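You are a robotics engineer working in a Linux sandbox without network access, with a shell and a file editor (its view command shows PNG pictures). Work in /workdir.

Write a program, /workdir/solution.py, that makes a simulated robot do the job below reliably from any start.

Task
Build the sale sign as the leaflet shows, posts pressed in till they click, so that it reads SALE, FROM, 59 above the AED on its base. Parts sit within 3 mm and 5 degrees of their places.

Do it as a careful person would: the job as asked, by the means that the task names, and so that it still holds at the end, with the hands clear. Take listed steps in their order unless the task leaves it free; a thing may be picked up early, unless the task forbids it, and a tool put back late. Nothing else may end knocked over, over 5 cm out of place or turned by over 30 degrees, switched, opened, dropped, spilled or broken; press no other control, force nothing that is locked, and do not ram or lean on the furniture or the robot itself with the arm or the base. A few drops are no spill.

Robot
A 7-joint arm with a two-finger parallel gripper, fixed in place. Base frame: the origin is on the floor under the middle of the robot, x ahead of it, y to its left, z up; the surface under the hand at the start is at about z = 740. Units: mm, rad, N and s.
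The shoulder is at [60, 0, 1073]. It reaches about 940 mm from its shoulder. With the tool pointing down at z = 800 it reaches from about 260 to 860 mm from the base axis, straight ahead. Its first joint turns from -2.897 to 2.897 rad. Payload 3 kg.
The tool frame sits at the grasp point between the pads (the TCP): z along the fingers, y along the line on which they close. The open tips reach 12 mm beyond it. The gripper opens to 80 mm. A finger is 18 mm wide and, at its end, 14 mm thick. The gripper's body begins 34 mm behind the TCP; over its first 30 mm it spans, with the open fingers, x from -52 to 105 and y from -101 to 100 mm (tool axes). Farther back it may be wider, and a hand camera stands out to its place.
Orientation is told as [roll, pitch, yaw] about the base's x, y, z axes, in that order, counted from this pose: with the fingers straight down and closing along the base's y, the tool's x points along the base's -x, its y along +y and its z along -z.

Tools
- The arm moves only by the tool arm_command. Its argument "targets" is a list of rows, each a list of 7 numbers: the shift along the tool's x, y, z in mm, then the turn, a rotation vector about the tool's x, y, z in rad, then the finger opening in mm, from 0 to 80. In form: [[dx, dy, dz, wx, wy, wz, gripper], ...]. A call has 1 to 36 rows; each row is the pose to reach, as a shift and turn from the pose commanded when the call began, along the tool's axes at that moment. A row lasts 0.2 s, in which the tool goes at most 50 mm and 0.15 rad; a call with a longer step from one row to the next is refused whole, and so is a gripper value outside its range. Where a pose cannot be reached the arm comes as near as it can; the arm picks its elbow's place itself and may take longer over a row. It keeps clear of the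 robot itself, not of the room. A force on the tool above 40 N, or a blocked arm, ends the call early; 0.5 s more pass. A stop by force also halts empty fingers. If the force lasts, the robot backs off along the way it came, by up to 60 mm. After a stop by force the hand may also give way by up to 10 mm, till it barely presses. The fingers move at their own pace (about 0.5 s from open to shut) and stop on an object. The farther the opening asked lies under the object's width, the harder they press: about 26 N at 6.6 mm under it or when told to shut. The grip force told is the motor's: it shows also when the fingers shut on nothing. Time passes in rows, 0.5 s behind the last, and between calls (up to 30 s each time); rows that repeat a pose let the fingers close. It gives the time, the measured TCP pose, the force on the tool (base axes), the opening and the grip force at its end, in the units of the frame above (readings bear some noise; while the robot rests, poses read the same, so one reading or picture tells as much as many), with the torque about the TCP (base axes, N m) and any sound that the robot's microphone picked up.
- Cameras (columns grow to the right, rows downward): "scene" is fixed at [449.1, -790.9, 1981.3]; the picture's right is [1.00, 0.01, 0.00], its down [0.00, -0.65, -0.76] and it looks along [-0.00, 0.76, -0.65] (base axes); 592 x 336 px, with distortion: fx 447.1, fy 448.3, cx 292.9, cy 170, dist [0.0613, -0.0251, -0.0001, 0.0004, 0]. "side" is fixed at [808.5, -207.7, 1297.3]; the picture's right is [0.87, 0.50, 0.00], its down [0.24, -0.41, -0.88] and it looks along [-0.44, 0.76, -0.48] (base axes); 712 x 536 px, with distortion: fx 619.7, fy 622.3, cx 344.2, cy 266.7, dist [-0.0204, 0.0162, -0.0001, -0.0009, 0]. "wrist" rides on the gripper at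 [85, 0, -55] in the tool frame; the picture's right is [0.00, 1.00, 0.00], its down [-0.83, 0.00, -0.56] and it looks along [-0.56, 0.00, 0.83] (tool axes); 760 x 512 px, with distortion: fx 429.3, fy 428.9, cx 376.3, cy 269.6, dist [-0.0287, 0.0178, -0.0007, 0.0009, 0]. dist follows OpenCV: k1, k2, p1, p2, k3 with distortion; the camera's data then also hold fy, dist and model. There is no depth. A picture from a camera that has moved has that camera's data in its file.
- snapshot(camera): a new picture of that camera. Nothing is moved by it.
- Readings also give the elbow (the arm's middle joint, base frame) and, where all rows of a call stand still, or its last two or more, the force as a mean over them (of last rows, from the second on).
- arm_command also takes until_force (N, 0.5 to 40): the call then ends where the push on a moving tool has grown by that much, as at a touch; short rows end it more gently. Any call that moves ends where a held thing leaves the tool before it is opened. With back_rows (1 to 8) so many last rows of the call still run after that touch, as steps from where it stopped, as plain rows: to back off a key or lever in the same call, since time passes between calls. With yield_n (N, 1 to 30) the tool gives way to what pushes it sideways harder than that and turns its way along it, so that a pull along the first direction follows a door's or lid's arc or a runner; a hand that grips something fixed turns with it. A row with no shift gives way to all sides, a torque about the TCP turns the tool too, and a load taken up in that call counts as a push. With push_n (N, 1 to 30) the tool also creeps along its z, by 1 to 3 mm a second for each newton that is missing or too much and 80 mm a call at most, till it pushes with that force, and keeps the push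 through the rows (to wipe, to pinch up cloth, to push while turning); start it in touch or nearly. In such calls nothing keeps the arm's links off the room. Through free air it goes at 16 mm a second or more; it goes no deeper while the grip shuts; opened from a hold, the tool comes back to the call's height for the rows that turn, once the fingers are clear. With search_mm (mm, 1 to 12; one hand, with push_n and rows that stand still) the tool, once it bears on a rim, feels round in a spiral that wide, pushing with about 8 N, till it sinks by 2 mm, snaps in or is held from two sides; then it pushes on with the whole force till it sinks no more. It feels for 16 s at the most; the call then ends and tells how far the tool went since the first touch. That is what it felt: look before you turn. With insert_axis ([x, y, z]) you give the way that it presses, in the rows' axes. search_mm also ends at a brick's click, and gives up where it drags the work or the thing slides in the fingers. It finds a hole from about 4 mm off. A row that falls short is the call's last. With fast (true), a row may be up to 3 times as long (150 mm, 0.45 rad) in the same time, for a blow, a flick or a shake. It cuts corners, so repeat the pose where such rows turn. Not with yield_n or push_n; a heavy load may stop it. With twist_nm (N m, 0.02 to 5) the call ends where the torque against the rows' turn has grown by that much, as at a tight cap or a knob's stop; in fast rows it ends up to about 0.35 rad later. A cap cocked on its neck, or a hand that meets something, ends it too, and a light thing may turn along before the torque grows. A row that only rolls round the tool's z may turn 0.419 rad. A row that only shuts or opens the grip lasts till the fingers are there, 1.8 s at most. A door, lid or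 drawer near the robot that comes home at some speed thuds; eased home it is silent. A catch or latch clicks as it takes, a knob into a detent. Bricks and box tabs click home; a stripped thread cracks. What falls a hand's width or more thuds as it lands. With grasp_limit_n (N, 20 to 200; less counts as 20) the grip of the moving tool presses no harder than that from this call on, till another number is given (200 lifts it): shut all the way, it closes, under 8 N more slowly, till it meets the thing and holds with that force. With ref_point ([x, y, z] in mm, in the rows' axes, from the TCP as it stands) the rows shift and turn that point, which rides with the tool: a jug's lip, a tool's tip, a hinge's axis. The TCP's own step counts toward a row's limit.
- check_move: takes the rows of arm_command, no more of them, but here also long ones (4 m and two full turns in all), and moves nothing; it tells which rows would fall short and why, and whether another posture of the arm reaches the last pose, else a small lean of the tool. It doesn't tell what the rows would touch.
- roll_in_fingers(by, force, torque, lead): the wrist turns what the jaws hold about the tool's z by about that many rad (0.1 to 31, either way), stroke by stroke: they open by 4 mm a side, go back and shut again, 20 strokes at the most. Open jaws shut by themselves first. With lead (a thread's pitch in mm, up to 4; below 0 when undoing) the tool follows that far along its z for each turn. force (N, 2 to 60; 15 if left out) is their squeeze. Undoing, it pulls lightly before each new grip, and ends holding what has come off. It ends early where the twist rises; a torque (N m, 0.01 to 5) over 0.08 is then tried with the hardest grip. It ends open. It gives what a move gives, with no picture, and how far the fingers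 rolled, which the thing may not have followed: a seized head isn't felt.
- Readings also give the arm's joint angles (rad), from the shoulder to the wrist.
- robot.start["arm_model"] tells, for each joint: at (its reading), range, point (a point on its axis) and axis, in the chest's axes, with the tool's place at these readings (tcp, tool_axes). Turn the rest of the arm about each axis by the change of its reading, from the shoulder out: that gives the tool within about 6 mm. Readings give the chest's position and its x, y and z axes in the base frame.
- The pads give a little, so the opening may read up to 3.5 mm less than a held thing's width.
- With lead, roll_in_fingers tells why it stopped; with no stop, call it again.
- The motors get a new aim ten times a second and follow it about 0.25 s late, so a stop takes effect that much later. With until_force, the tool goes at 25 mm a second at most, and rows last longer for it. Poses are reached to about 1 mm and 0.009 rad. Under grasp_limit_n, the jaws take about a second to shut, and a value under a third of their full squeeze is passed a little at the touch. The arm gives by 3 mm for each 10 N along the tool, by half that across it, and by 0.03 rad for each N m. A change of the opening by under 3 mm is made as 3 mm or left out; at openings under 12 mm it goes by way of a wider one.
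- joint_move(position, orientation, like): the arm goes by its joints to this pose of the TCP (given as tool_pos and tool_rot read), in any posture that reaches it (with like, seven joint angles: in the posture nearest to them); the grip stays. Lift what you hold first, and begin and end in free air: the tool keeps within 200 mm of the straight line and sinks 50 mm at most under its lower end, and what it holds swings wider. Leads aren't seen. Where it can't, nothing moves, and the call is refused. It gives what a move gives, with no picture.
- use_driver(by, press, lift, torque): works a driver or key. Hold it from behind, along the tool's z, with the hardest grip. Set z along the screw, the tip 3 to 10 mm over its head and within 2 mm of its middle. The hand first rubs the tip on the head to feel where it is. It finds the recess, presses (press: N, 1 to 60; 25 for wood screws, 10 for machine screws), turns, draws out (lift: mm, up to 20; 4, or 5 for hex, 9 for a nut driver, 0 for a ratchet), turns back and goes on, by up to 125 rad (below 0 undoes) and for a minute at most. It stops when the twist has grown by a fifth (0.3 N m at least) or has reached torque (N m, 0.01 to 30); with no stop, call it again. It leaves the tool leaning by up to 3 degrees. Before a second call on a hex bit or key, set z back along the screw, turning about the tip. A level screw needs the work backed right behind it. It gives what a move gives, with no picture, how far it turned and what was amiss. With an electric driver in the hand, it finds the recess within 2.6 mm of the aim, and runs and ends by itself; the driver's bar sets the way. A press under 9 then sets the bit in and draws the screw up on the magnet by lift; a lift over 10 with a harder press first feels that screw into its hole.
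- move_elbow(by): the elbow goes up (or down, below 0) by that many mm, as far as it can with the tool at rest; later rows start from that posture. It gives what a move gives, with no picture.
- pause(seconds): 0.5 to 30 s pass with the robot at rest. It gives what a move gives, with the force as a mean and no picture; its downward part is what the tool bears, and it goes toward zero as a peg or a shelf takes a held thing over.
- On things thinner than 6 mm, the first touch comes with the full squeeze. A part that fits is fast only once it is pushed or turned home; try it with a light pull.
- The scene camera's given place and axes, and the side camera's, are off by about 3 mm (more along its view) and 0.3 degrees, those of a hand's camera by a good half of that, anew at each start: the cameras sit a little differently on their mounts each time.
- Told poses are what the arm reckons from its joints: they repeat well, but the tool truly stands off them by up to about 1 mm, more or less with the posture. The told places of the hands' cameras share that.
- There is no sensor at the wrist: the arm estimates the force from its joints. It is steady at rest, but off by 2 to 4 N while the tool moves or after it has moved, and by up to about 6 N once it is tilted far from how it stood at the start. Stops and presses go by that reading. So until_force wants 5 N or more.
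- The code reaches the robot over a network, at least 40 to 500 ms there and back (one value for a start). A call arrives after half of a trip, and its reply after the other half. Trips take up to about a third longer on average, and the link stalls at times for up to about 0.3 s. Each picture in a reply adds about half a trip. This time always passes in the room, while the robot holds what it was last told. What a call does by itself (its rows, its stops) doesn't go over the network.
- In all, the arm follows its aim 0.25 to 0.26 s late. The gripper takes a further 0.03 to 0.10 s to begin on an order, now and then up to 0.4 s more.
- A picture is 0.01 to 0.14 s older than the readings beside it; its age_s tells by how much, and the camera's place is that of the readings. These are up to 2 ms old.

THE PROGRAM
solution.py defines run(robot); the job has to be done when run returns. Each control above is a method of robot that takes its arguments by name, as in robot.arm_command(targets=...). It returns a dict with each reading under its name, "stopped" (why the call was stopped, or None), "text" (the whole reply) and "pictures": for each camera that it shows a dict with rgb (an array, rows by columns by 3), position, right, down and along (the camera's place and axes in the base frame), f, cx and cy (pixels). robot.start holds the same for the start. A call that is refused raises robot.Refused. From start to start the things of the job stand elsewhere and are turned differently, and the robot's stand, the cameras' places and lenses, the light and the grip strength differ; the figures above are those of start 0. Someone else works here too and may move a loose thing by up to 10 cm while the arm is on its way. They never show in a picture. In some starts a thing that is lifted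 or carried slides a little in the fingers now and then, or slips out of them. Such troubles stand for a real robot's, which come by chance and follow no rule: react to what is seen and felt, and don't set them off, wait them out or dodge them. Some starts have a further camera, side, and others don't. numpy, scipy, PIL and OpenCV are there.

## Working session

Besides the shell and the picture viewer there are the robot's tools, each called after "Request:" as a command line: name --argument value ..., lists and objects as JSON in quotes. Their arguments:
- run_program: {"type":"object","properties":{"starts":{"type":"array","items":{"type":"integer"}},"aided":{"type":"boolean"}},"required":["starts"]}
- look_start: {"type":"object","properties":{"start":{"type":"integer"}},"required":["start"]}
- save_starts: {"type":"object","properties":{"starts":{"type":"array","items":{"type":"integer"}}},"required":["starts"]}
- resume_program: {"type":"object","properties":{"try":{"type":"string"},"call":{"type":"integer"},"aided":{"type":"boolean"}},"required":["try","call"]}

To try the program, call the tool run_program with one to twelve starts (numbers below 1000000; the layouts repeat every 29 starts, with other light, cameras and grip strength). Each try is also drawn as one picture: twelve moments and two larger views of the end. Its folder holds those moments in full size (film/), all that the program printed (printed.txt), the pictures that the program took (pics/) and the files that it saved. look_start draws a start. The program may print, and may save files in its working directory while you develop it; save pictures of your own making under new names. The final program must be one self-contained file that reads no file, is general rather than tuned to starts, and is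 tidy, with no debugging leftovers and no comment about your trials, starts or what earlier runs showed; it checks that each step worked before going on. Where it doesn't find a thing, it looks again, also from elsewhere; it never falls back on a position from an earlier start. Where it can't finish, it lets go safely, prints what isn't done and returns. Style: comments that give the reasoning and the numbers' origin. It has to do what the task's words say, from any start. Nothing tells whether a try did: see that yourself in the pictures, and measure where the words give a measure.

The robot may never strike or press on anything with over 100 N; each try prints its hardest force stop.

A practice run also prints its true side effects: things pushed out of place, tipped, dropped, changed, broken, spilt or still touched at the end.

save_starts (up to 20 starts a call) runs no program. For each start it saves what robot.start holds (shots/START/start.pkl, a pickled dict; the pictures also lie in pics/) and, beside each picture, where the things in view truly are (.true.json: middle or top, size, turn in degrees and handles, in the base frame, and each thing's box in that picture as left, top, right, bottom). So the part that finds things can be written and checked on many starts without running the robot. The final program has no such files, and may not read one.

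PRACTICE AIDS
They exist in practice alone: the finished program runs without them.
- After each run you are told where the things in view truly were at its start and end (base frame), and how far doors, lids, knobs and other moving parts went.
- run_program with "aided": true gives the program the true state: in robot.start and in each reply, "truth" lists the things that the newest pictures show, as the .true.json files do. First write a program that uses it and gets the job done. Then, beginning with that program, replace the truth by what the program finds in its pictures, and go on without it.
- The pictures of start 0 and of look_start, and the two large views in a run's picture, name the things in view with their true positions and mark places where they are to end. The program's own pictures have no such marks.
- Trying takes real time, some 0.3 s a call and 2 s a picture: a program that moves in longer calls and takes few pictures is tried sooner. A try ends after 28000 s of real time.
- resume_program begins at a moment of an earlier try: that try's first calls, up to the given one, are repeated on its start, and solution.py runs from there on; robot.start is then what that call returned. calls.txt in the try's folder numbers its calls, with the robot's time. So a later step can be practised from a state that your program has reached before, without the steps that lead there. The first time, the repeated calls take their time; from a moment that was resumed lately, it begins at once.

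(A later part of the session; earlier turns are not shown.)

Request:
run_program --starts '[76,77,78,79,80,81,82,83,84,85,86,87]'

```text
start 76: the program ran to its end; ended at 449 s after 233 calls; force stops 0; side effects: none; picture: runs/036_start76/film.png
truly, at the start (base frame, mm): sign base middle [714.0, -7.0, 757.0], turned -55.0 degrees; number nine card middle [710.0, 403.0, 798.0], turned -87.0 degrees; number five card middle [718.0, 233.0, 798.0], turned -87.0 degrees; red word strip middle [590.0, 302.0, 768.0], turned -87.0 degrees; white word strip middle [650.0, 305.0, 773.0], turned -87.0 degrees; black top bar middle [520.0, -224.0, 748.0], turned -134.0 degrees; long post middle [804.0, -268.0, 862.0], turned -86.0 degrees; short post middle [799.0, -208.0, 809.0], turned -86.0 degrees; long post middle [808.0, -327.0, 862.0], turned -86.0 degrees
truly, at the end (base frame, mm): sign base middle [714.0, -7.0, 757.0], turned -55.0 degrees; number nine card middle [737.0, -40.0, 824.0], turned -55.0 degrees; number five card middle [690.0, 27.0, 824.0], turned -55.0 degrees; red word strip middle [714.0, -7.0, 894.0], turned -55.0 degrees; white word strip middle [713.0, -6.0, 939.0], turned -55.0 degrees; black top bar middle [713.0, -7.0, 974.0], turned -55.0 degrees; long post middle [667.0, 60.0, 868.0], turned 125.0 degrees; short post middle [714.0, -7.0, 814.0], turned 125.0 degrees; long post middle [760.0, -74.0, 868.0], turned 125.0 degrees; post holder middle [804.0, -268.0, 754.0], turned -86.0 degrees
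The sign is built.

start 77: the program ran to its end; ended at 514 s after 310 calls; force stops 0; side effects: none; picture: runs/036_start77/film.png
truly, at the start (base frame, mm): sign base middle [518.0, 633.0, 757.0], turned -45.0 degrees; number nine card middle [181.0, 837.0, 798.0], turned -43.0 degrees; number five card middle [306.0, 722.0, 798.0], turned -43.0 degrees; red word strip middle [166.0, 681.0, 768.0], turned -43.0 degrees; white word strip middle [207.0, 725.0, 773.0], turned -43.0 degrees; black top bar middle [380.0, 482.0, 748.0], turned 157.0 degrees; long post middle [690.0, 391.0, 862.0], turned -73.0 degrees; short post middle [672.0, 449.0, 809.0], turned -73.0 degrees; long post middle [707.0, 334.0, 862.0], turned -73.0 degrees; post holder middle [690.0, 391.0, 754.0], turned -73.0 degrees
truly, at the end (base frame, mm): sign base middle [514.0, 610.0, 757.0], turned -45.0 degrees; number nine card middle [543.0, 581.0, 824.0], turned -45.0 degrees; number five card middle [485.0, 638.0, 824.0], turned -45.0 degrees; red word strip middle [514.0, 609.0, 894.0], turned -45.0 degrees; white word strip middle [513.0, 610.0, 939.0], turned -45.0 degrees; black top bar middle [514.0, 610.0, 974.0], turned 135.0 degrees; long post middle [572.0, 552.0, 868.0], turned -45.0 degrees; short post middle [514.0, 610.0, 814.0], turned -45.0 degrees; long post middle [456.0, 667.0, 868.0], turned 136.0 degrees; number three card middle [243.0, 759.0, 798.0], turned -43.0 degrees
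Trying again: the top bar is not where it was.
The sign is built.

start 78: the program ran to its end; ended at 627 s after 349 calls; force stops 0; side effects: none; picture: runs/036_start78/film.png
truly, at the start (base frame, mm): sign base middle [359.0, 343.0, 757.0], turned 22.0 degrees; number nine card middle [302.0, 756.0, 798.0], turned -49.0 degrees; number five card middle [413.0, 628.0, 798.0], turned -49.0 degrees; red word strip middle [269.0, 602.0, 768.0], turned -49.0 degrees; white word strip middle [315.0, 642.0, 773.0], turned -49.0 degrees; black top bar middle [542.0, 527.0, 748.0], turned -28.0 degrees; long post middle [598.0, 207.0, 862.0], turned -76.0 degrees; short post middle [583.0, 265.0, 809.0], turned -76.0 degrees; long post middle [612.0, 149.0, 862.0], turned -76.0 degrees; post holder middle [598.0, 207.0, 754.0], turned -76.0 degrees
truly, at the end (base frame, mm): sign base middle [359.0, 343.0, 757.0], turned 22.0 degrees; number nine card middle [398.0, 359.0, 824.0], turned 22.0 degrees; number five card middle [322.0, 328.0, 824.0], turned 23.0 degrees; red word strip middle [359.0, 343.0, 894.0], turned 22.0 degrees; white word strip middle [360.0, 344.0, 939.0], turned 22.0 degrees; black top bar middle [359.0, 343.0, 974.0], turned 23.0 degrees; long post middle [435.0, 374.0, 868.0], turned -158.0 degrees; short post middle [359.0, 343.0, 814.0], turned 22.0 degrees; long post middle [284.0, 312.0, 868.0], turned 22.0 degrees; post holder middle [598.0, 207.0, 754.0], turned -76.0 degrees
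Trying again: the first long post has shifted in the fingers.
The sign is built.

start 79: the program ran to its end; ended at 503 s after 263 calls; force stops 0; side effects: none; picture: runs/036_start79/film.png
truly, at the start (base frame, mm): sign base middle [523.0, 537.0, 757.0], turned -117.0 degrees; number nine card middle [356.0, 841.0, 798.0], turned -60.0 degrees; number five card middle [443.0, 695.0, 798.0], turned -60.0 degrees; red word strip middle [297.0, 696.0, 768.0], turned -60.0 degrees; white word strip middle [349.0, 726.0, 773.0], turned -60.0 degrees; black top bar middle [517.0, 233.0, 748.0], turned 176.0 degrees; long post middle [683.0, 333.0, 862.0], turned -54.0 degrees; short post middle [648.0, 381.0, 809.0], turned -54.0 degrees; long post middle [719.0, 285.0, 862.0], turned -54.0 degrees; post holder middle [683.0, 333.0, 754.0], turned -54.0 degrees
truly, at the end (base frame, mm): sign base middle [523.0, 537.0, 757.0], turned -117.0 degrees; number nine card middle [504.0, 500.0, 824.0], turned -117.0 degrees; number five card middle [542.0, 574.0, 824.0], turned -117.0 degrees; red word strip middle [523.0, 537.0, 894.0], turned -117.0 degrees; white word strip middle [523.0, 538.0, 939.0], turned -117.0 degrees; black top bar middle [523.0, 537.0, 974.0], turned 62.0 degrees; long post middle [485.0, 465.0, 868.0], turned 63.0 degrees; short post middle [523.0, 537.0, 814.0], turned -117.0 degrees; long post middle [560.0, 610.0, 868.0], turned 62.0 degrees; number three card middle [392.0, 756.0, 798.0], turned -58.0 degrees; card rack middle [338.0, 722.0, 751.0], turned -58.0 degrees
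The sign is built.

start 80: the program ran to its end; ended at 466 s after 238 calls; force stops 0; side effects: none; picture: runs/036_start80/film.png
truly, at the start (base frame, mm): sign base middle [483.0, 580.0, 757.0], turned -164.0 degrees; number nine card middle [59.0, 791.0, 798.0], turned -17.0 degrees; number five card middle [221.0, 740.0, 798.0], turned -17.0 degrees; red word strip middle [113.0, 643.0, 768.0], turned -17.0 degrees; white word strip middle [130.0, 701.0, 773.0], turned -17.0 degrees; black top bar middle [463.0, 211.0, 748.0], turned -87.0 degrees; long post middle [648.0, 420.0, 862.0], turned -58.0 degrees; short post middle [616.0, 471.0, 809.0], turned -58.0 degrees; long post middle [680.0, 369.0, 862.0], turned -58.0 degrees; card rack middle [122.0, 706.0, 751.0], turned -17.0 degrees; number three card middle [140.0, 766.0, 798.0], turned -17.0 degrees
truly, at the end (base frame, mm): sign base middle [483.0, 580.0, 757.0], turned -164.0 degrees; number nine card middle [443.0, 569.0, 824.0], turned -164.0 degrees; number five card middle [522.0, 591.0, 824.0], turned -164.0 degrees; red word strip middle [483.0, 581.0, 894.0], turned -164.0 degrees; white word strip middle [482.0, 580.0, 939.0], turned -164.0 degrees; black top bar middle [483.0, 580.0, 974.0], turned -164.0 degrees; long post middle [404.0, 558.0, 868.0], turned -164.0 degrees; short post middle [483.0, 580.0, 814.0], turned -164.0 degrees; long post middle [561.0, 602.0, 868.0], turned 16.0 degrees; number three card middle [140.0, 765.0, 798.0], turned -17.0 degrees; card rack middle [121.0, 706.0, 751.0], turned -17.0 degrees; sale sign leaflet middle [653.0, 762.0, 873.0], turned -42.0 degrees
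The sign is built.

start 81: the program ran to its end; ended at 461 s after 239 calls; force stops 0; side effects: none; picture: runs/036_start81/film.png
truly, at the start (base frame, mm): sign base middle [362.0, 433.0, 757.0], turned -34.0 degrees; number nine card middle [226.0, 759.0, 798.0], turned -79.0 degrees; number five card middle [259.0, 592.0, 798.0], turned -79.0 degrees; red word strip middle [122.0, 641.0, 768.0], turned -79.0 degrees; white word strip middle [181.0, 653.0, 773.0], turned -79.0 degrees; black top bar middle [477.0, 65.0, 748.0], turned 100.0 degrees; long post middle [658.0, 316.0, 862.0], turned -49.0 degrees; short post middle [618.0, 361.0, 809.0], turned -49.0 degrees; long post middle [698.0, 271.0, 862.0], turned -49.0 degrees; post holder middle [658.0, 316.0, 754.0], turned -49.0 degrees
truly, at the end (base frame, mm): sign base middle [362.0, 433.0, 757.0], turned -34.0 degrees; number nine card middle [396.0, 409.0, 824.0], turned -34.0 degrees; number five card middle [329.0, 456.0, 824.0], turned -34.0 degrees; red word strip middle [362.0, 432.0, 894.0], turned -35.0 degrees; white word strip middle [363.0, 433.0, 939.0], turned -34.0 degrees; black top bar middle [362.0, 433.0, 974.0], turned -35.0 degrees; long post middle [430.0, 386.0, 868.0], turned 146.0 degrees; short post middle [362.0, 433.0, 814.0], turned -34.0 degrees; long post middle [295.0, 479.0, 868.0], turned -35.0 degrees
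The sign is built.

start 82: the program ran to its end; ended at 997 s after 521 calls; force stops 0; side effects: none; picture: runs/036_start82/film.png
truly, at the start (base frame, mm): sign base middle [477.0, 515.0, 757.0], turned 121.0 degrees; number nine card middle [289.0, 817.0, 798.0], turned -63.0 degrees; number five card middle [367.0, 666.0, 798.0], turned -63.0 degrees; red word strip middle [222.0, 675.0, 768.0], turned -63.0 degrees; white word strip middle [275.0, 703.0, 773.0], turned -63.0 degrees; black top bar middle [612.0, 568.0, 748.0], turned 136.0 degrees; long post middle [635.0, 327.0, 862.0], turned -9.0 degrees; short post middle [575.0, 336.0, 809.0], turned -9.0 degrees; long post middle [694.0, 318.0, 862.0], turned -9.0 degrees; post holder middle [635.0, 327.0, 754.0], turned -9.0 degrees
truly, at the end (base frame, mm): sign base middle [477.0, 515.0, 757.0], turned 121.0 degrees; number nine card middle [456.0, 550.0, 824.0], turned 121.0 degrees; number five card middle [498.0, 480.0, 824.0], turned 121.0 degrees; red word strip middle [477.0, 514.0, 894.0], turned 121.0 degrees; white word strip middle [477.0, 515.0, 939.0], turned 121.0 degrees; black top bar middle [477.0, 514.0, 974.0], turned 121.0 degrees; long post middle [518.0, 445.0, 868.0], turned 121.0 degrees; short post middle [477.0, 515.0, 814.0], turned -59.0 degrees; long post middle [435.0, 585.0, 868.0], turned 121.0 degrees
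Trying again: the first long post slipped out of the fingers.
Trying again: the 9 slipped out of the fingers.
Trying again: the card rack is not where it was.
Trying again: the 9 is not where it was.
The 9 has shifted in the fingers, so it is set down and taken anew.
Trying again: the 9 has shifted in the fingers.
Cannot go on: the card rack cannot be slid back.
The sign is built.

start 83: the program ran to its end; ended at 440 s after 240 calls; force stops 0; side effects: none; picture: runs/036_start83/film.png
truly, at the start (base frame, mm): sign base middle [466.0, 259.0, 757.0], turned -11.0 degrees; number nine card middle [541.0, 594.0, 798.0], turned -74.0 degrees; number five card middle [588.0, 431.0, 798.0], turned -74.0 degrees; red word strip middle [447.0, 468.0, 768.0], turned -74.0 degrees; white word strip middle [505.0, 485.0, 773.0], turned -74.0 degrees; black top bar middle [507.0, 62.0, 748.0], turned -83.0 degrees; long post middle [697.0, 87.0, 862.0], turned -93.0 degrees; short post middle [701.0, 147.0, 809.0], turned -93.0 degrees; long post middle [694.0, 27.0, 862.0], turned -93.0 degrees; card rack middle [505.0, 495.0, 751.0], turned -74.0 degrees; number three card middle [565.0, 512.0, 798.0], turned -74.0 degrees
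truly, at the end (base frame, mm): sign base middle [466.0, 259.0, 757.0], turned -11.0 degrees; number nine card middle [507.0, 251.0, 824.0], turned -11.0 degrees; number five card middle [426.0, 267.0, 824.0], turned -11.0 degrees; red word strip middle [467.0, 259.0, 894.0], turned -11.0 degrees; white word strip middle [467.0, 259.0, 939.0], turned -11.0 degrees; black top bar middle [467.0, 259.0, 974.0], turned -12.0 degrees; long post middle [547.0, 244.0, 868.0], turned 169.0 degrees; short post middle [466.0, 259.0, 814.0], turned -11.0 degrees; long post middle [386.0, 275.0, 868.0], turned -11.0 degrees; post holder middle [697.0, 87.0, 754.0], turned -93.0 degrees
Trying again: the 9 slipped out of the fingers.
The FROM has shifted in the fingers, so it is set down and taken anew.
The sign is built.

start 84: the program ran to its end; ended at 497 s after 242 calls; force stops 0; side effects: none; picture: runs/036_start84/film.png
truly, at the start (base frame, mm): sign base middle [404.0, 596.0, 757.0], turned -135.0 degrees; number nine card middle [165.0, 764.0, 798.0], turned -72.0 degrees; number five card middle [218.0, 602.0, 798.0], turned -72.0 degrees; red word strip middle [76.0, 634.0, 768.0], turned -72.0 degrees; white word strip middle [133.0, 653.0, 773.0], turned -72.0 degrees; black top bar middle [397.0, 247.0, 748.0], turned -73.0 degrees; long post middle [636.0, 348.0, 862.0], turned -59.0 degrees; short post middle [605.0, 399.0, 809.0], turned -59.0 degrees; long post middle [667.0, 297.0, 862.0], turned -59.0 degrees; post holder middle [636.0, 348.0, 754.0], turned -59.0 degrees
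truly, at the end (base frame, mm): sign base middle [404.0, 596.0, 757.0], turned -135.0 degrees; number nine card middle [375.0, 567.0, 824.0], turned -136.0 degrees; number five card middle [433.0, 624.0, 824.0], turned -135.0 degrees; red word strip middle [404.0, 595.0, 894.0], turned -135.0 degrees; white word strip middle [404.0, 596.0, 939.0], turned -135.0 degrees; black top bar middle [404.0, 596.0, 974.0], turned 45.0 degrees; long post middle [346.0, 538.0, 868.0], turned -135.0 degrees; short post middle [404.0, 596.0, 814.0], turned -136.0 degrees; long post middle [462.0, 653.0, 868.0], turned -136.0 degrees; number three card middle [191.0, 683.0, 798.0], turned -72.0 degrees; card rack middle [132.0, 663.0, 751.0], turned -72.0 degrees; sale sign leaflet middle [648.0, 719.0, 873.0], turned -50.0 degrees
The sign is built.

start 85: the program ran to its end; ended at 549 s after 302 calls; force stops 0; side effects: none; picture: runs/036_start85/film.png
truly, at the start (base frame, mm): sign base middle [360.0, 484.0, 757.0], turned -153.0 degrees; number nine card middle [222.0, 852.0, 798.0], turned -65.0 degrees; number five card middle [295.0, 699.0, 798.0], turned -65.0 degrees; red word strip middle [150.0, 713.0, 768.0], turned -65.0 degrees; white word strip middle [204.0, 739.0, 773.0], turned -65.0 degrees; black top bar middle [472.0, 340.0, 748.0], turned -146.0 degrees; long post middle [670.0, 416.0, 862.0], turned -55.0 degrees; short post middle [636.0, 466.0, 809.0], turned -55.0 degrees; long post middle [704.0, 367.0, 862.0], turned -55.0 degrees
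truly, at the end (base frame, mm): sign base middle [360.0, 484.0, 757.0], turned -152.0 degrees; number nine card middle [324.0, 465.0, 824.0], turned -152.0 degrees; number five card middle [396.0, 502.0, 824.0], turned -152.0 degrees; red word strip middle [360.0, 483.0, 894.0], turned -152.0 degrees; white word strip middle [360.0, 484.0, 939.0], turned -153.0 degrees; black top bar middle [360.0, 484.0, 974.0], turned 28.0 degrees; long post middle [287.0, 446.0, 868.0], turned -152.0 degrees; short post middle [360.0, 484.0, 814.0], turned -152.0 degrees; long post middle [432.0, 521.0, 868.0], turned 27.0 degrees; number three card middle [255.0, 758.0, 798.0], turned -67.0 degrees; card rack middle [198.0, 733.0, 751.0], turned -67.0 degrees
Trying again: the top bar slipped out of the fingers.
The sign is built.

start 86: the program ran to its end; ended at 374 s after 238 calls; force stops 0; side effects: none; picture: runs/036_start86/film.png
truly, at the start (base frame, mm): sign base middle [450.0, 408.0, 757.0], turned 36.0 degrees; number nine card middle [318.0, 711.0, 798.0], turned -40.0 degrees; number five card middle [447.0, 601.0, 798.0], turned -40.0 degrees; red word strip middle [309.0, 554.0, 768.0], turned -40.0 degrees; white word strip middle [348.0, 600.0, 773.0], turned -40.0 degrees; black top bar middle [548.0, 157.0, 748.0], turned -180.0 degrees; long post middle [628.0, 307.0, 862.0], turned -42.0 degrees; short post middle [583.0, 347.0, 809.0], turned -42.0 degrees; long post middle [673.0, 267.0, 862.0], turned -42.0 degrees
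truly, at the end (base frame, mm): sign base middle [450.0, 408.0, 757.0], turned 36.0 degrees; number nine card middle [483.0, 432.0, 824.0], turned 36.0 degrees; number five card middle [417.0, 384.0, 824.0], turned 35.0 degrees; red word strip middle [451.0, 408.0, 894.0], turned 36.0 degrees; white word strip middle [450.0, 408.0, 939.0], turned 36.0 degrees; black top bar middle [450.0, 408.0, 974.0], turned 36.0 degrees; long post middle [384.0, 360.0, 868.0], turned 36.0 degrees; short post middle [450.0, 408.0, 814.0], turned -144.0 degrees; long post middle [516.0, 456.0, 868.0], turned 36.0 degrees; post holder middle [628.0, 307.0, 754.0], turned -42.0 degrees
The sign is built.

start 87: the program ran to its end; ended at 690 s after 368 calls; force stops 0; side effects: none; picture: runs/036_start87/film.png
truly, at the start (base frame, mm): sign base middle [337.0, 422.0, 757.0], turned 48.0 degrees; number nine card middle [284.0, 840.0, 798.0], turned -28.0 degrees; number five card middle [433.0, 759.0, 798.0], turned -28.0 degrees; red word strip middle [308.0, 684.0, 768.0], turned -28.0 degrees; white word strip middle [337.0, 737.0, 773.0], turned -28.0 degrees; black top bar middle [407.0, 265.0, 748.0], turned -11.0 degrees; long post middle [638.0, 362.0, 862.0], turned -20.0 degrees; short post middle [581.0, 383.0, 809.0], turned -20.0 degrees; long post middle [694.0, 342.0, 862.0], turned -20.0 degrees
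truly, at the end (base frame, mm): sign base middle [337.0, 422.0, 757.0], turned 48.0 degrees; number nine card middle [365.0, 452.0, 824.0], turned 48.0 degrees; number five card middle [310.0, 391.0, 824.0], turned 48.0 degrees; red word strip middle [338.0, 422.0, 894.0], turned 48.0 degrees; white word strip middle [338.0, 423.0, 939.0], turned 48.0 degrees; black top bar middle [337.0, 422.0, 974.0], turned 48.0 degrees; long post middle [392.0, 483.0, 868.0], turned 48.0 degrees; short post middle [337.0, 422.0, 814.0], turned 48.0 degrees; long post middle [283.0, 361.0, 868.0], turned 48.0 degrees; post holder middle [638.0, 362.0, 754.0], turned -20.0 degrees
Trying again: the top bar is not where it was.
The sign is built.
```

```bash
cd /workdir && dev/sum.sh 36 82 170; tail -12 runs/036_start82/log.txt | cut -c1-200; cat src/50_plan.py
```

```text
--- 036_start82
   62 #10 slide top bar [18.0 -108.0 0.00] 0 [0.21 0.12 -0.97]
   86 #11 found again top bar [-0.57 1.81 0.00]
  104 #14 TROUBLE the first long post slipped out of the fingers
  144 #20 lies None True [0.47 -0.03 0.88] [590.0 339.3 869.3]
  346 #53 slide card rack [-42.0 -56.0 0.00] 38 [0.00 0.00 -1.00]
  376 #55 found again card rack [1.03 -0.64 0.00]
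  395 #58 TROUBLE the 9 slipped out of the fingers
  448 #66 lies None False [-0.00 0.36 0.93] [233.2 753.5 805.2]
  448 #66 slide 9 [108.0 -36.0 0.00] 0 [-0.10 -0.00 -1.00]
  504 #72 lies None False [-0.32 0.95 0.04] [183.0 588.4 779.0]
  504 #72 plan card rack 1.52 [0.00 1.50 69.5] [0.00 -1.00 0.00] [-108.0 -62.5 8.00] [0.89 0.46 0.00]
  516 #73 TROUBLE the card rack is not where it was
  519 #74 found again card rack [26.2 -5.12 0.00]
  519 #74 plan card rack 1.49 [0.00 1.50 69.5] [0.00 -1.00 0.00] [-108.0 -62.5 8.00] [0.95 0.32 0.00]
  530 #76 TROUBLE the 9 is not where it was
  571 #82 lies card rack True [-0.01 0.10 1.00] [289.5 744.0 797.5]
  594 #85 SLIPPED
  628 #89 TROUBLE the 9 has shifted in the fingers
  768 #114 lies None False [0.14 0.01 0.99] [478.8 515.4 925.1]
  768 #114 plan card rack 0.94 [43.3 0.00 25.0] [0.00 0.00 -1.00] [-108.0 -62.5 8.00] [0.00 0.00 -1.00]
  854 #129 lies card rack True [-0.00 0.00 1.00] [166.5 734.6 768.0]
  990 #153 GIVEUP the card rack cannot be slid back
  997 #154 rss 341
  978 #150 check base 0.62 [-1.64 -0.59 0.00 0.00 0.00 -1.20]
  978 #150 off [2.29 -0.25 7.07 0.99 -1.94 1.91]
  979 #151 check base 0.57 [-0.17 0.14 0.00 0.00 0.00 0.88]
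  979 #151 off [0.26 -0.37 3.25 1.51 -1.86 0.76]
  981 #152 held (0.78 0.78) [-0.29 0.81 -4.74]
  981 #152 load 0.78 [-0.28 -0.06 0.81 0.00 -4.78 0.00] 1.09
  983 #152 down [0.00 0.00] True 0.11 0.00
  985 #152 way 2 (1059 1143) [0.87 0.42 0.01 1.35 -0.05 1.24 -2.79]
  990 #153 check base 0.75 [1.80 0.34 0.00 0.00 0.00 2.52]
  990 #153 seated top bar 0.90 1.02
  990 #153 GIVEUP the card rack cannot be slid back
  997 #154 rss 341
# ----------------------------------------------------------------------------
# Where the arm can go
# ----------------------------------------------------------------------------

# The hand in the tool frame, from its description and from pictures of it.
HAND = skin([box(21, 103, (-34, -66)), box(29, 103, (-66, -105)), box(38, 95, (-105, -150)),   # body
             box((-53, -28), 35, (-40, -80)),                           # the box on its back
             box((72, 110), 15, (-46, -84)), box((28, 85), 8, (-66, -100))], 8)     # camera and stalk
TABLE_TOP = Thing("table", Shape([box(1, 1, 1)]), at(z=TABLE))
TABLE_TOP.shape.hull = TABLE_TOP.shape.boxes = np.array([box(2000, 2000, (-300, 0))])


def distance(points, things, most=120.0, exact=False):
    """From each point to the nearest of the things, up to a limit; below 0 inside one. Unless exact, slots count as filled."""
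    flat = points.reshape(-1, 3)
    nearest = np.full(len(flat), float(most))
    for thing in things:
        p = carry(inv(thing.T), flat)
        hull = thing.shape.boxes if exact else thing.shape.hull
        near = np.nonzero(((p > hull[:, 0].min(0) - nearest.max()) & (p < hull[:, 1].max(0) + nearest.max())).all(1))[0]
        for low, high in hull:
            beyond = np.maximum(low - p[near], p[near] - high)
            nearest[near] = np.minimum(nearest[near], norm(np.maximum(beyond, 0), axis=1) + np.minimum(beyond.max(1), 0))
    return nearest.reshape(points.shape[:-1])


def room(poses, points, things):
    """For each pose, the least distance of points that ride with it from the things."""
    return distance(carry(np.array(poses), points), things, 30).min(1)


def hand_room(poses, opening, things):
    """Room left once the hand is given 4 mm and the fingers, which have to come close, 1 mm."""
    things = things + [TABLE_TOP]
    return np.minimum(room(poses, HAND, things) - 4, room(poses, skin(finger_boxes(opening), 6), things) - 1)


def line(A, B, step=20.0):
    """Poses from A to B, both included."""
    change = untwist(inv(A) @ B)
    count = int(max(norm(change[:3]), norm(change[3:]) * 150) / step) + 2
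    return [A @ twist(change * share) for share in np.linspace(0, 1, count)]


class Kinematics:
    """The arm as robot.start["arm_model"] describes it, for many postures at once."""

    def __init__(self, start):
        model = start["arm_model"]
        chest = pose(start["chest position"], np.array(start["chest axes"]).T)
        self.zero = np.array(model["at"])
        self.low, self.high = np.array(model["range"]).T + [[0.05], [-0.05]]
        self.low[3] = 0.72          # the elbow is straight at 0.47; stopping here costs 6 mm of reach
        self.low[5] = 0.25          # at 0 the fifth and seventh axes are parallel, and the wrist loses a freedom
        self.point = carry(chest, model["point"])
        self.axis = np.array(model["axis"]) @ chest[:3, :3].T
        self.axis /= norm(self.axis, axis=1, keepdims=True)
        self.cross = np.cross(np.eye(3)[None], self.axis[:, None])
        self.tool = chest @ pose(model["tcp"], np.array(model["tool_axes"]).T)
        self.shoulder = self.point[1]
        self.refused = []           # postures to which the robot found no way
        # A table of the wrist's three joints, and how each entry turns the tool.
        self.bends = grid(*np.linspace(self.low, self.high, 16).T[4:])
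        self.bent = self.forward(np.c_[np.tile(self.zero[:4], (len(self.bends), 1)), self.bends])[:, :3, :3].reshape(-1, 9)
        # Balls (link, middle, radius) round elbow, forearm and wrist. The forearm bulges to one side.
        elbow, wrist, tcp = self.point[3], self.point[4], self.tool[:3, 3]
        hinge, forearm, side, back = self.axis[3], self.axis[4], self.axis[5], -self.tool[:3, 2]
        head = tcp + back * ((wrist - tcp) @ back)
        balls = ([(3, elbow + hinge * s, 62) for s in (-55, 0, 55)]
                 + [(4, wrist - forearm * s, 60) for s in (220, 270, 320)]
                 + [(4, wrist - forearm * s + side * out, r) for s, out, r in ((180, 45, 50), (140, 70, 40), (100, 80, 38), (55, 85, 42))]
                 + [(4, wrist + side * s, 52) for s in (-20, 15, 50, 85)]
                 + [(5, (wrist + head) / 2, 52)] + [(5, head + back * s, 50) for s in (-25, 10, 45)]
                 + [(6, tcp + back * s, 48) for s in (125, 150)])
        self.ball_link, self.ball_middle, self.ball_radius = (np.array(column) for column in zip(*balls))

    def links(self, q):
        """How each link has moved since the start: (postures, 7, 4, 4)."""
        turn = (np.atleast_2d(q) - self.zero)[..., None, None]
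        R = np.eye(3) + np.sin(turn) * self.cross + (1 - np.cos(turn)) * (self.cross @ self.cross)
        T = np.zeros(R.shape[:2] + (4, 4))
        T[..., :3, :3], T[..., 3, 3] = R, 1
        T[..., :3, 3] = self.point - (R @ self.point[..., None])[..., 0]
        for j in range(1, 7):
            T[:, j] = T[:, j - 1] @ T[:, j]
        return T

    def forward(self, q):
        return self.links(q)[:, 6] @ self.tool

    def balls(self, q):
        L = self.links(q)[:, self.ball_link]
        return (L[..., :3, :3] @ self.ball_middle[..., None])[..., 0] + L[..., :3, 3]

    def room(self, q, things):
        """Room left once the arm is given 10 mm."""
        return (distance(self.balls(q), things + [TABLE_TOP]) - self.ball_radius).min(1) - 10

    def solve(self, goal, seeds):
        """The least change of each seed that reaches the goal, and which of them do."""
        q = np.clip(np.atleast_2d(seeds), self.low, self.high)
        for _ in range(25):
            L = self.links(q)
            T = L[:, 6] @ self.tool
            turn = Rotation.from_matrix(goal[:3, :3] @ T[:, :3, :3].transpose(0, 2, 1)).as_rotvec()
            miss = np.c_[(goal[:3, 3] - T[:, :3, 3]) / 300, turn]       # 300 mm weigh as 1 rad
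            good = norm(miss, axis=1) < 1e-3
            if good.all():
                break
            axis = (L[..., :3, :3] @ self.axis[..., None])[..., 0]
            point = (L[..., :3, :3] @ self.point[..., None])[..., 0] + L[..., :3, 3]
            J = np.concatenate([np.cross(axis, T[:, None, :3, 3] - point) / 300, axis], 2)
            for _ in range(2):      # the second time without the joints that push on their limits
                step = (J @ np.linalg.solve(J.transpose(0, 2, 1) @ J + 3e-4 * np.eye(6), miss[..., None]))[..., 0]
                J = J * ~(((q <= self.low) & (step < 0)) | ((q >= self.high) & (step > 0)))[..., None]
            q = np.clip(q + step * np.minimum(1, 0.4 / (abs(step).max(1, keepdims=True) + 1e-9)), self.low, self.high)
        return q, good

    def within_reach(self, T):
        """A quick test: shoulder to wrist is 713 mm at most, and the wrist lies 207 behind and 88 beside the TCP."""
        p = carry(inv(T), self.shoulder)
        return np.hypot(np.hypot(p[0], p[1]) - 88, p[2] + 207) < 713

    def seeds(self, T):
        """Postures with the elbow above, swung more or less to either side, and the wrist bent to suit."""
        x, y, z = carry(T, [0, 0, -207]) - self.shoulder
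        stretch = np.clip(np.hypot(x, y) / 800, 0.4, 1)
        q = np.array([[np.arctan2(y, x) - swing * 0.6, 2 * stretch - 1.1 - (z + 50) / 600, swing, 3.9 - 2.9 * stretch, 0, 0, 0]
                      for swing in (0, -0.4, 0.4, -0.8, 0.8, -1.3, 1.3)])
        wanted = self.links(q)[:, 3, :3, :3].transpose(0, 2, 1) @ T[:3, :3]
        q[:, 4:] = self.bends[(wanted.reshape(-1, 9) @ self.bent.T).argmax(1)]
        return q

    def follow(self, poses, things, seeds=None):
        """The best postures along these poses, with their cost; None if out of reach or in collision."""
        if not all(self.within_reach(T) for T in poses):
            return None
        q = self.seeds(poses[0]) if seeds is None else np.atleast_2d(seeds)
        path = np.zeros((len(q), 0, 7))
        for T in poses:
            q, good = self.solve(T, q)
            q, path = q[good], np.concatenate([path, q[:, None]], 1)[good]
            if not len(q):
                return None
        free = self.room(path.reshape(-1, 7), things).reshape(len(q), -1).min(1)
        slack = np.minimum(path - self.low, self.high - path).min((1, 2))
        barred = (free < 0) | np.any([abs(path[:, 0] - other)[:, :6].max(1) < 0.15 for other in self.refused], 0)
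        cost = (abs(q[:, 2]) + 0.06 * np.maximum(30 - free, 0) + 6 * np.maximum(0.2 - slack, 0)
                + 3 * np.maximum(0.6 - path[..., 5].min(1), 0) + 1e3 * barred)
        return (cost.min(), path[cost.argmin()]) if cost.min() < 1e3 else None

    def route(self, q_from, q_to, opening, things, load):
        """A free way between two postures: straight up, over by the joints, straight down.

        Gives the postures of the joint moves; the first lies above q_from and the last above q_to.
        `load` are the points, in the tool frame, of what the hand holds.
        """
        def spare(q):
            poses = self.forward(q)
            free = np.minimum(hand_room(poses, opening, things), self.room(q, things))
            return free if load is None else np.minimum(free, room(poses, load, things + [TABLE_TOP]) - 4)

        def rungs(q):
            """Postures above this one. Far out the arm gets higher if it draws in, and a leaning hand may have to back out."""
            T, ladders = self.forward(q)[0], []
            inward = unit((self.shoulder - T[:3, 3]) * (1, 1, 0))
            for way in (UP, UP + 0.12 * inward, UP + 0.3 * inward, unit(UP - T[:3, 2]), unit(UP + inward), -T[:3, 2]):
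                found = [q]
                for height in range(25, 330, 25):
                    above, good = self.solve(at(*height * way) @ T, found[-1])
                    if not good[0]:
                        break
                    found.append(above[0])
                free = spare(np.array(found))
                blocked = np.cumsum(free < min(free[0], 3) - 2) > 0
                ladders.append([q for q, f, b in zip(found, free, blocked) if f > 10 and not b])
                if len(ladders[-1]) > (6 if len(ladders) < 3 else 2):
                    break
            return max(ladders, key=len)

        def free_between(a, b, margin=10):
            q = np.linspace(a, b, int(abs(b - a) @ (40, 40, 25, 25, 15, 15, 8)) + 2)
            return all(spare(q[k::4]).min() > margin for k in (2, 0, 1, 3) if k < len(q))

        ups, downs = rungs(np.array(q_from)), rungs(np.array(q_to))
        pairs = sorted(itertools.product(*({*range(0, len(rung), 2), len(rung) - 1} - {-1} for rung in (ups, downs))), key=sum)
        for margin, (i, j) in itertools.product((24, 10), pairs):
            if spare(np.array([ups[i], downs[j]])).min() > margin and free_between(ups[i], downs[j], margin):
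                return [ups[i], downs[j]]
        # Far out the arm cannot go high, so draw in towards the robot on the way.
        for up, down in zip(ups[-1:] + ups[:1], downs[-1:] + downs[:1]) if ups and downs else ():
            for lean, bend in ((-0.1, 1.5), (-0.3, 1.7), (-0.6, 2.0), (0.1, 1.9)):
                a, b = ([q[0] + 0.7 * q[2], lean, 0, bend, 0, np.pi - bend + lean, q[6]] for q in (up, down))
                for way in ([up, (np.array(a) + b) / 2, down], [up, a, down], [up, b, down], [up, a, b, down]):
                    way = np.array(way)
                    if all(free_between(p, q) for p, q in zip(way, way[1:])):
                        return list(way)
        return None
```

View /workdir/runs/036_start82/film.png

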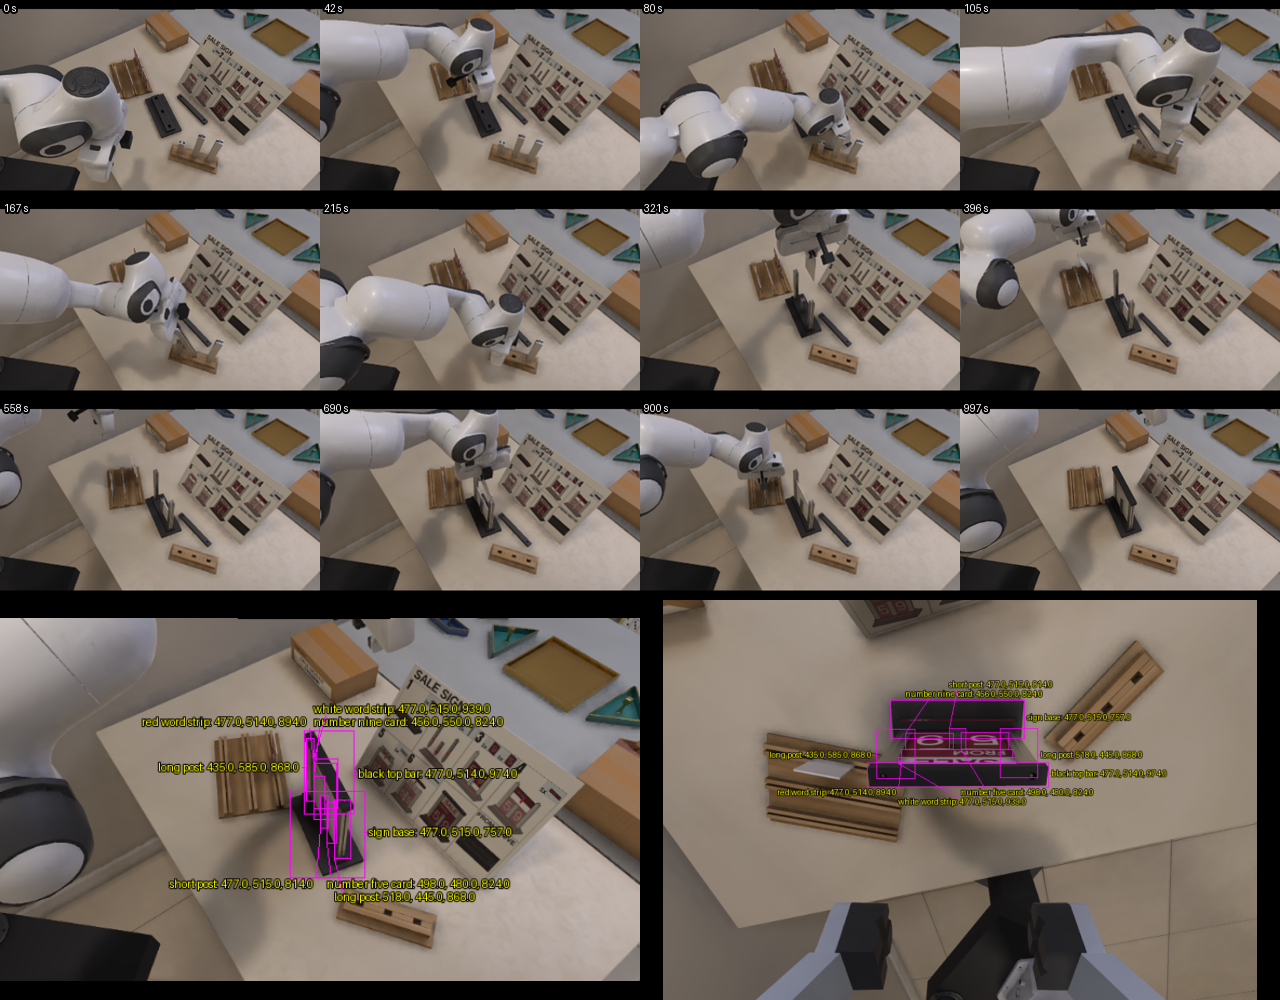

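```bash
cd /workdir && sed -n 150,383p src/60_steps.py; cat dev/load.py
```

```text
    def transfer(self, step, thorough=True):
        """The best way to do a step (unless thorough, the first), or None."""
        best = None
        for cost, grip in step.grips:
            if best and (cost > best.cost - 0.3 or not thorough):
                break
            descent = self.descent(step.part, grip, step.opening(grip))
            for place in step.places if descent else ():
                insertion = self.insertion(step, place, grip)
                if insertion and (not best or cost + descent.cost + insertion.cost < best.cost):
                    best = Transfer(cost + descent.cost + insertion.cost, step, grip, descent, place)
                    if not thorough:
                        break
        return best

    def vacant(self, step):
        """The step without the sockets that are taken."""
        taken = [t.local[:3, 3] for t in self.scene.contents(step.carrier) if t is not step.part]
        return dataclasses.replace(step, places=[p for p in step.places if all(norm(p[:3, 3] - spot) > 10 for spot in taken)])

    # ---- bringing a fallen part back into play

    def rack_places(self, card, turns):
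        """Where the card could stand in the rack, turned so in its own plane; its middle 15 mm inside the rack's ends."""
        others = self.scene.things(but=[card, self.scene.rack])
        places = [in_slot(card.shape, *spot) for spot in grid(np.linspace(-108, 108, 11), SLOTS, (0, np.pi), turns)]
        return [place for place, free in zip(places, room(self.scene.rack.T @ places, card.shape.skin, others)) if free > 4]

    def openness(self, spots, part):
        """How good these spots are for the part to lie at: far from other things, and at middle reach, where the arm is nimblest."""
        far = norm(spots[..., :2] - self.kinematics.shoulder[:2], axis=-1)
        return distance(spots, self.scene.things(but=[part]), 170) - 0.5 * np.maximum(abs(far - 550) - 90, 0)

    def table_places(self, part):
        """The roomiest spots to lay the part down, with the side up that is up now."""
        frame, half = part.lying()
        lie = at(z=-carry(inv(frame), part.shape.skin)[:, 2].min()) @ inv(frame)
        if part is self.scene.bar and half[2] > half[1]:
            # On its narrow side the bar cannot be rolled in a grip, as a finger would end up under it.
            # It is let go low down, rolled beyond the 36 degrees at which it tips over.
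            lie = at(z=45) @ twist([0, 0, 0, 0.75, 0, 0]) @ inv(frame)
        others = self.scene.things(but=[part])
        spots = carry(self.scene.room.T, grid(*[np.arange(130 - half, half - 130, 24) for half in TABLE_HALF], [10]))
        merit, places = self.openness(spots, part), []
        for _ in range(4):
            x, y, _ = spots[merit.argmax()]
            places += [at(x, y, 0, yaw) @ lie for yaw in np.arange(8) * np.pi / 4]
            merit[norm(spots[:, :2] - (x, y), axis=1) < 70] = -np.inf
        return [place for place, free in zip(places, room(TABLE_TOP.T @ places, part.shape.skin, others)) if free > 12]

    def stages(self, step):
        """The steps that a part may take from where it lies: the nearer to its goal, the earlier."""
        part, scene = step.part, self.scene
        anyhow = Step(part, TABLE_TOP, [], any_grips(part), gap=13)
        if part.read:
            yield step
        if part.shape in POSTS:
            yield dataclasses.replace(step, grips=anyhow.grips, gap=anyhow.gap)
            sockets = [at(x, 0, HOLDER_TOP, yaw) for x in (0, -HOLDER_X, HOLDER_X) for yaw in (0, np.pi)]
            yield self.vacant(dataclasses.replace(anyhow, carrier=scene.holder, places=sockets, entry=TENON))
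        for turns in ((0,), (-np.pi / 2, np.pi / 2)) if part.shape in CARDS else ():
            yield dataclasses.replace(anyhow, carrier=scene.rack, places=self.rack_places(part, turns), entry=RAIL_TOP - RACK_FLOOR)
        yield dataclasses.replace(table_step(part, any_grips(part, rough=True)), places=self.table_places(part))

    def gets_on(self, step, number):
        """Whether the part could be taken to a stage that comes before the one with this number."""
        return any(self.transfer(stage, thorough=False) for stage in itertools.islice(self.stages(step), number - 1))

    def detour(self, step):
        """The next transfer for a part that is not as it came. It is best if a further one will be possible after it."""
        part, fallback = step.part, None
        for number, stage in enumerate(self.stages(step), 1):
            for _ in range(6):
                transfer = self.transfer(stage, thorough=len(stage.places) < 8)
                if transfer is None:
                    break
                if stage.carrier is step.carrier:
                    return transfer
                with self.scene.supposing():
                    part.on, part.local = None, stage.carrier.T @ transfer.place
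                    if self.gets_on(step, fallback.dead_end if fallback else number) or (not part.read and self.transfer(step, thorough=False)):
                        return transfer
                fallback = fallback or dataclasses.replace(transfer, dead_end=number)
                stage.places = [place for place in stage.places if norm(place - transfer.place) > 70 * (stage.carrier is self.scene.rack)]
        return fallback

    # ---- sliding things within reach

    def fetch_store(self, step, stuck):
        """A slide of the rack or the holder that leads a loose part out of a dead end: (thing, slide), or None."""
        part = step.part
        store = self.scene.holder if part.shape in POSTS else self.scene.rack
        towards = np.arctan2(*(self.kinematics.shoulder - store.T[:3, 3])[1::-1])
        goals = [at(far * np.cos(towards + side), far * np.sin(towards + side)) @ store.T @ at(yaw=turn)
                 for far, side, turn in grid((50, 100, 150), (0, 0.6, -0.6), (0, 0.3, -0.3))]
        with self.scene.supposing():
            if stuck.step.carrier is store:
                part.on, part.local = store, inv(store.T) @ part.T
            slide = self.shift(store, lambda: self.gets_on(step, stuck.dead_end), goals)
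        return slide and (store, slide)

    def possible(self, steps):
        """Whether these steps could be done in turn."""
        if not steps:
            return True
        step = steps[0]
        for spot in {tuple(place[:3, 3]) for place in self.vacant(step).places}:
            places = [p for p in step.places if tuple(p[:3, 3]) == spot]
            if self.transfer(dataclasses.replace(step, places=places), thorough=False):
                with self.scene.supposing():
                    step.part.on, step.part.local = step.carrier, places[0]
                    if self.possible(steps[1:]):
                        return True
        return False

    def roomy(self, step, limit):
        """Whether a grip that costs less than the limit would do, with 10 mm of reach to spare: a slide is not exact."""
        farther = at(*10 * unit(step.part.T[:2, 3] - self.kinematics.shoulder[:2])) @ step.part.T
        grips = [(cost, grip) for cost, grip in step.grips if cost < limit and self.kinematics.within_reach(farther @ grip)]
        return self.transfer(dataclasses.replace(step, grips=grips), thorough=False) is not None

    def all_roomy(self, steps, after=()):
        """Whether these steps would be easy to do in turn, once those others are done."""
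        with self.scene.supposing():
            for step in [*after, *steps]:
                if step in steps and not self.roomy(self.vacant(step), 2.4 if step.part is self.scene.bar else 0.7):
                    return False
                step.part.on, step.part.local = step.carrier, self.vacant(step).places[0]
        return True

    def placeable(self, steps, spare=0):
        """Whether each part could be put in with a plain grip, wherever it comes from, with so much reach to spare."""
        base = self.scene.base
        with self.scene.supposing():
            base.T = at(*spare * unit(base.T[:2, 3] - self.kinematics.shoulder[:2])) @ base.T
            for step in map(self.vacant, steps):
                if not any(self.insertion(step, place, grip) for place in step.places for cost, grip in step.grips if cost < 0.7):
                    return False
                step.part.on, step.part.local = base, step.places[0]
        return True

    def graspable(self, part):
        """Whether the part would be easy to take, once it had come down flat on the table."""
        with self.scene.supposing():
            part.T = part.flat()
            step = Step(part, TABLE_TOP, [], any_grips(part), gap=25)
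            return (room([part.T], part.shape.skin, self.scene.things(but=[part]))[0] > 8
                    and any(self.descent(part, grip, step.opening(grip)) for _, grip in step.grips if (part.T @ grip)[2, 2] < -0.95))

    def touches(self, part):
        """Where the shut fingertips could press on a part, to draw it along: near its middle and with room, if possible."""
        frame, half = part.lying()
        face, tips, touches = part.T @ frame @ at(z=half[2]), skin(finger_boxes(0)[::2], 30), []
        for x, y, yaw, lean in grid((0, -0.35, 0.35, -0.7, 0.7), (0, -0.6, 0.6) if half[1] > 15 else [0],
                                    np.arange(12) * np.pi / 6, (0.1, -0.25, 0.3, 0.5, 0.7, 0.9)):
            T = hand_pose(*carry(face, half * (x, y, 0)), yaw, lean) @ at(9 * np.sign(lean), 0, -12)
            touches.append((np.hypot(x, y) + abs(lean), raised(T, -carry(inv(face) @ T, tips)[:, 2].min() / face[2, 2])))
        others = self.scene.things(but=[part])
        free = [room([T], HAND, others + [TABLE_TOP])[0] if self.kinematics.within_reach(T) else 0 for _, T in touches]
        return by_cost((cost - spare / 20, inv(part.T) @ T) for (cost, T), spare in zip(touches, free) if spare > 4)

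    def handles(self, thing):
        """Where a thing can be taken hold of to slide it: (grip, opening); with no opening, it is pressed from above."""
        def grips(xs, y, height, opening):
            return [(hand_pose(x, y, height, flip), opening) for x in xs for flip in (0, np.pi)]

        scene = self.scene
        if thing is scene.rack:     # by its front rails, the hand's body just above the strips
            return grips((10, -35, 55), SLOTS[0], RAIL_TOP + 7, 38)
        if thing is scene.base:
            return grips((0, -41, 41), 0, BASE_TOP - 4, 60)
        if thing is scene.holder:
            return grips((0, -30, -60, 30, 60), 0, HOLDER_TOP - 3, 58)
        level = thing is scene.bar and thing.T[2, 2] > 0.999
        return (grips((0, -40, 40, -75, 75), 0, 15, 44) if level else []) + [(grip, 0) for _, grip in self.touches(thing)]

    def slide(self, thing, descent, opening, goal):
        """Whether the hand can take the thing from that descent to the goal, and rise there."""
        others = self.scene.things(but=[thing] + self.scene.contents(thing))
        poses = [T @ inv(thing.T) @ descent.end for T in line(thing.T, goal)]
        poses.append(raised(poses[-1], 30))
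        return (hand_room(poses, opening, others).min() >= 0
                and self.kinematics.follow(line(descent.top, descent.end, 40) + poses, others, descent.posture) is not None)

    def shift(self, thing, good, goals=None, been=()):
        """The least slide of a thing after which good() holds: (descent, opening, goal), or None.

        It keeps 10 mm off other things, or as much as it has now, or had where it has been before.
        """
        scene, shoulder = self.scene, self.kinematics.shoulder[:2]
        fallen = thing in scene.parts
        if goals is None:
            turns, step = ([0] if fallen else np.arange(-2, 3) * 0.3, 18) if fallen or thing is scene.bar else (np.arange(-2, 3) * 0.2, 14)
            changes = grid(np.arange(-12, 13) * step, np.arange(-12, 13) * step, turns)
            changes = changes[np.argsort(norm(changes * (1, 1, 160), axis=1))][1:]
            middle = carry(thing.T, thing.shape.middle)[:2]
            goals = [at(*middle + (x, y), 0, yaw) @ at(*-middle) @ thing.T for x, y, yaw in changes
                     if np.hypot(x, y) <= 12 * step and norm(middle + (x, y) - shoulder) < max(norm(middle - shoulder) + 1, 650)]
        moving = [thing] + scene.contents(thing)
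        points = np.vstack([carry(inv(thing.T) @ t.T, t.shape.skin[::3]) for t in moving])
        others, handles = scene.things(but=moving), None
        need = min(0 if fallen else 10, room([thing.T, *been], points, others).min() - 1) - 3 * fallen      # it may brush along things
        for goal in goals:
            if room([goal], points, others)[0] < need or room(line(thing.T, goal, 10), points, others).min() < need:
                continue
            with scene.supposing():
                thing.T = goal
                if not good():
                    continue
            if handles is None:
                descents = ((self.descent(thing, grip, opening, 0 if opening else 3), opening) for grip, opening in self.handles(thing))
                handles = list(itertools.islice((handle for handle in descents if handle[0]), 24))
            if not handles:
                break
            for descent, opening in handles:
                if self.slide(thing, descent, opening, goal):
                    return descent, opening, goal
        return None

    def viewpoint(self, point, bearings, slants, distances, opening, load):
        """A free pose from which the camera looks at the point; the earlier of each choice is preferred."""
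        things = self.scene.things(but=[load])
        for (_, bearing), (_, slant), (_, far) in sorted(
                itertools.product(*map(enumerate, (bearings, slants, distances))), key=lambda c: sum(n for n, _ in c)):
            T = hand_pose(0, 0, 0, bearing, CAMERA_SLANT - slant)
            T[:3, 3] = point - carry(T @ CAMERA, [0, -0.1 * far, far])      # a little above the fingers in the picture
            clear = load is None or room([T @ load.T], load.shape.skin, things + [TABLE_TOP])[0] > 20
            if clear and self.open_to(T) and hand_room([T], opening, things)[0] > 20:
                found = self.kinematics.follow([T], things)
                if found and found[0] < 2:
                    return T, found[1][0]
        return None


from common import *
import time
for f in sorted(glob.glob('/workdir/src/*.py')): exec(compile(open(f).read(),f,'exec'))
def true_pose(T,name,k=0):
    t=[t for t in T if t['name']==name][k]; return at(*t['centre'][:2],TABLE,np.radians(t['yaw']))
def true_fixtures(T):
    return dict(base=true_pose(T,'sign base'),bar=true_pose(T,'black top bar'),holder=true_pose(T,'short post')@at(60),rack=true_pose(T,'red word strip')@at(-10,62.5))
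def err(A,B,sym=False):
    d=inv(A)@B; y=np.degrees(yaw_of(d))
    if sym: y=(y+90)%180-90
    return np.r_[d[:2,3],y].round(1)
def draw(view,items,things,scale=1):
    im=cv2.resize(view.lens['rgb'][:,:,::-1],None,fx=scale,fy=scale,interpolation=cv2.INTER_CUBIC)
    for t in items:
        i,p,w=outline(view,t,things)
        if len(i)==0: continue
        f,n,wt=nearest_edges(view,p,w,2); e=abs(((f-p)*n).sum(1))
        for a,b,c in zip(p,wt,e): cv2.circle(im,tuple(((a+.5)*scale-.5).round().astype(int).tolist()),1,(255,0,0) if b<.1 else (0,255,0) if c<1 else (0,0,255),-1)
    return im
def log(*a): print(*a) if VERBOSE else None
VERBOSE=False
def odd(r): pass
def keep(*a): pass
def compare(*a): pass
def rundir(r,s): return glob.glob(f'/workdir/runs/{r:03d}_start{s}')[0]
_K={}
def kept(r,s):
    if (r,s) not in _K: _K[r,s]=pickle.load(open(rundir(r,s)+'/kept.pkl','rb'))
    return _K[r,s]
def restore(k):
    p=dict(k['pic']); p['rgb']=cv2.imdecode(p['rgb'],1); v=View(p,k['opening'],k['mount']); S=Scene(); every=[S.base,S.holder,S.rack,S.bar]+S.parts
    for t,(n,on,local,held) in zip(every,k['state']): t.name,t.on,t.local,t.held=n,None if on is None else every[on],local,held
    if k['leaflet']: S.leaflet=Thing('leaflet',Shape(k['leaflet'][0],step=50),k['leaflet'][1])
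    S.room.local=k.get('room')
    for t,p in zip(every,k.get('prints') or []): t.print=p
    for t,f in zip(every,k.get('flags') or []): t.lost,t.read=f
    return v,S
def mishap(*a): pass
def true_of(*a): pass
def probed(o):
    v,S=restore(o['k']); part=next(t for t in S.things() if t.held)
    return carry(v.hand@o['grip'],part.shape.skin)[:,2].min()<TABLE+BASE_TOP+LONG+(PIN if part.shape is BAR else 0)-2 and part.shape not in POSTS and norm((v.hand[:2,3]-S.base.T[:2,3]))<110
```

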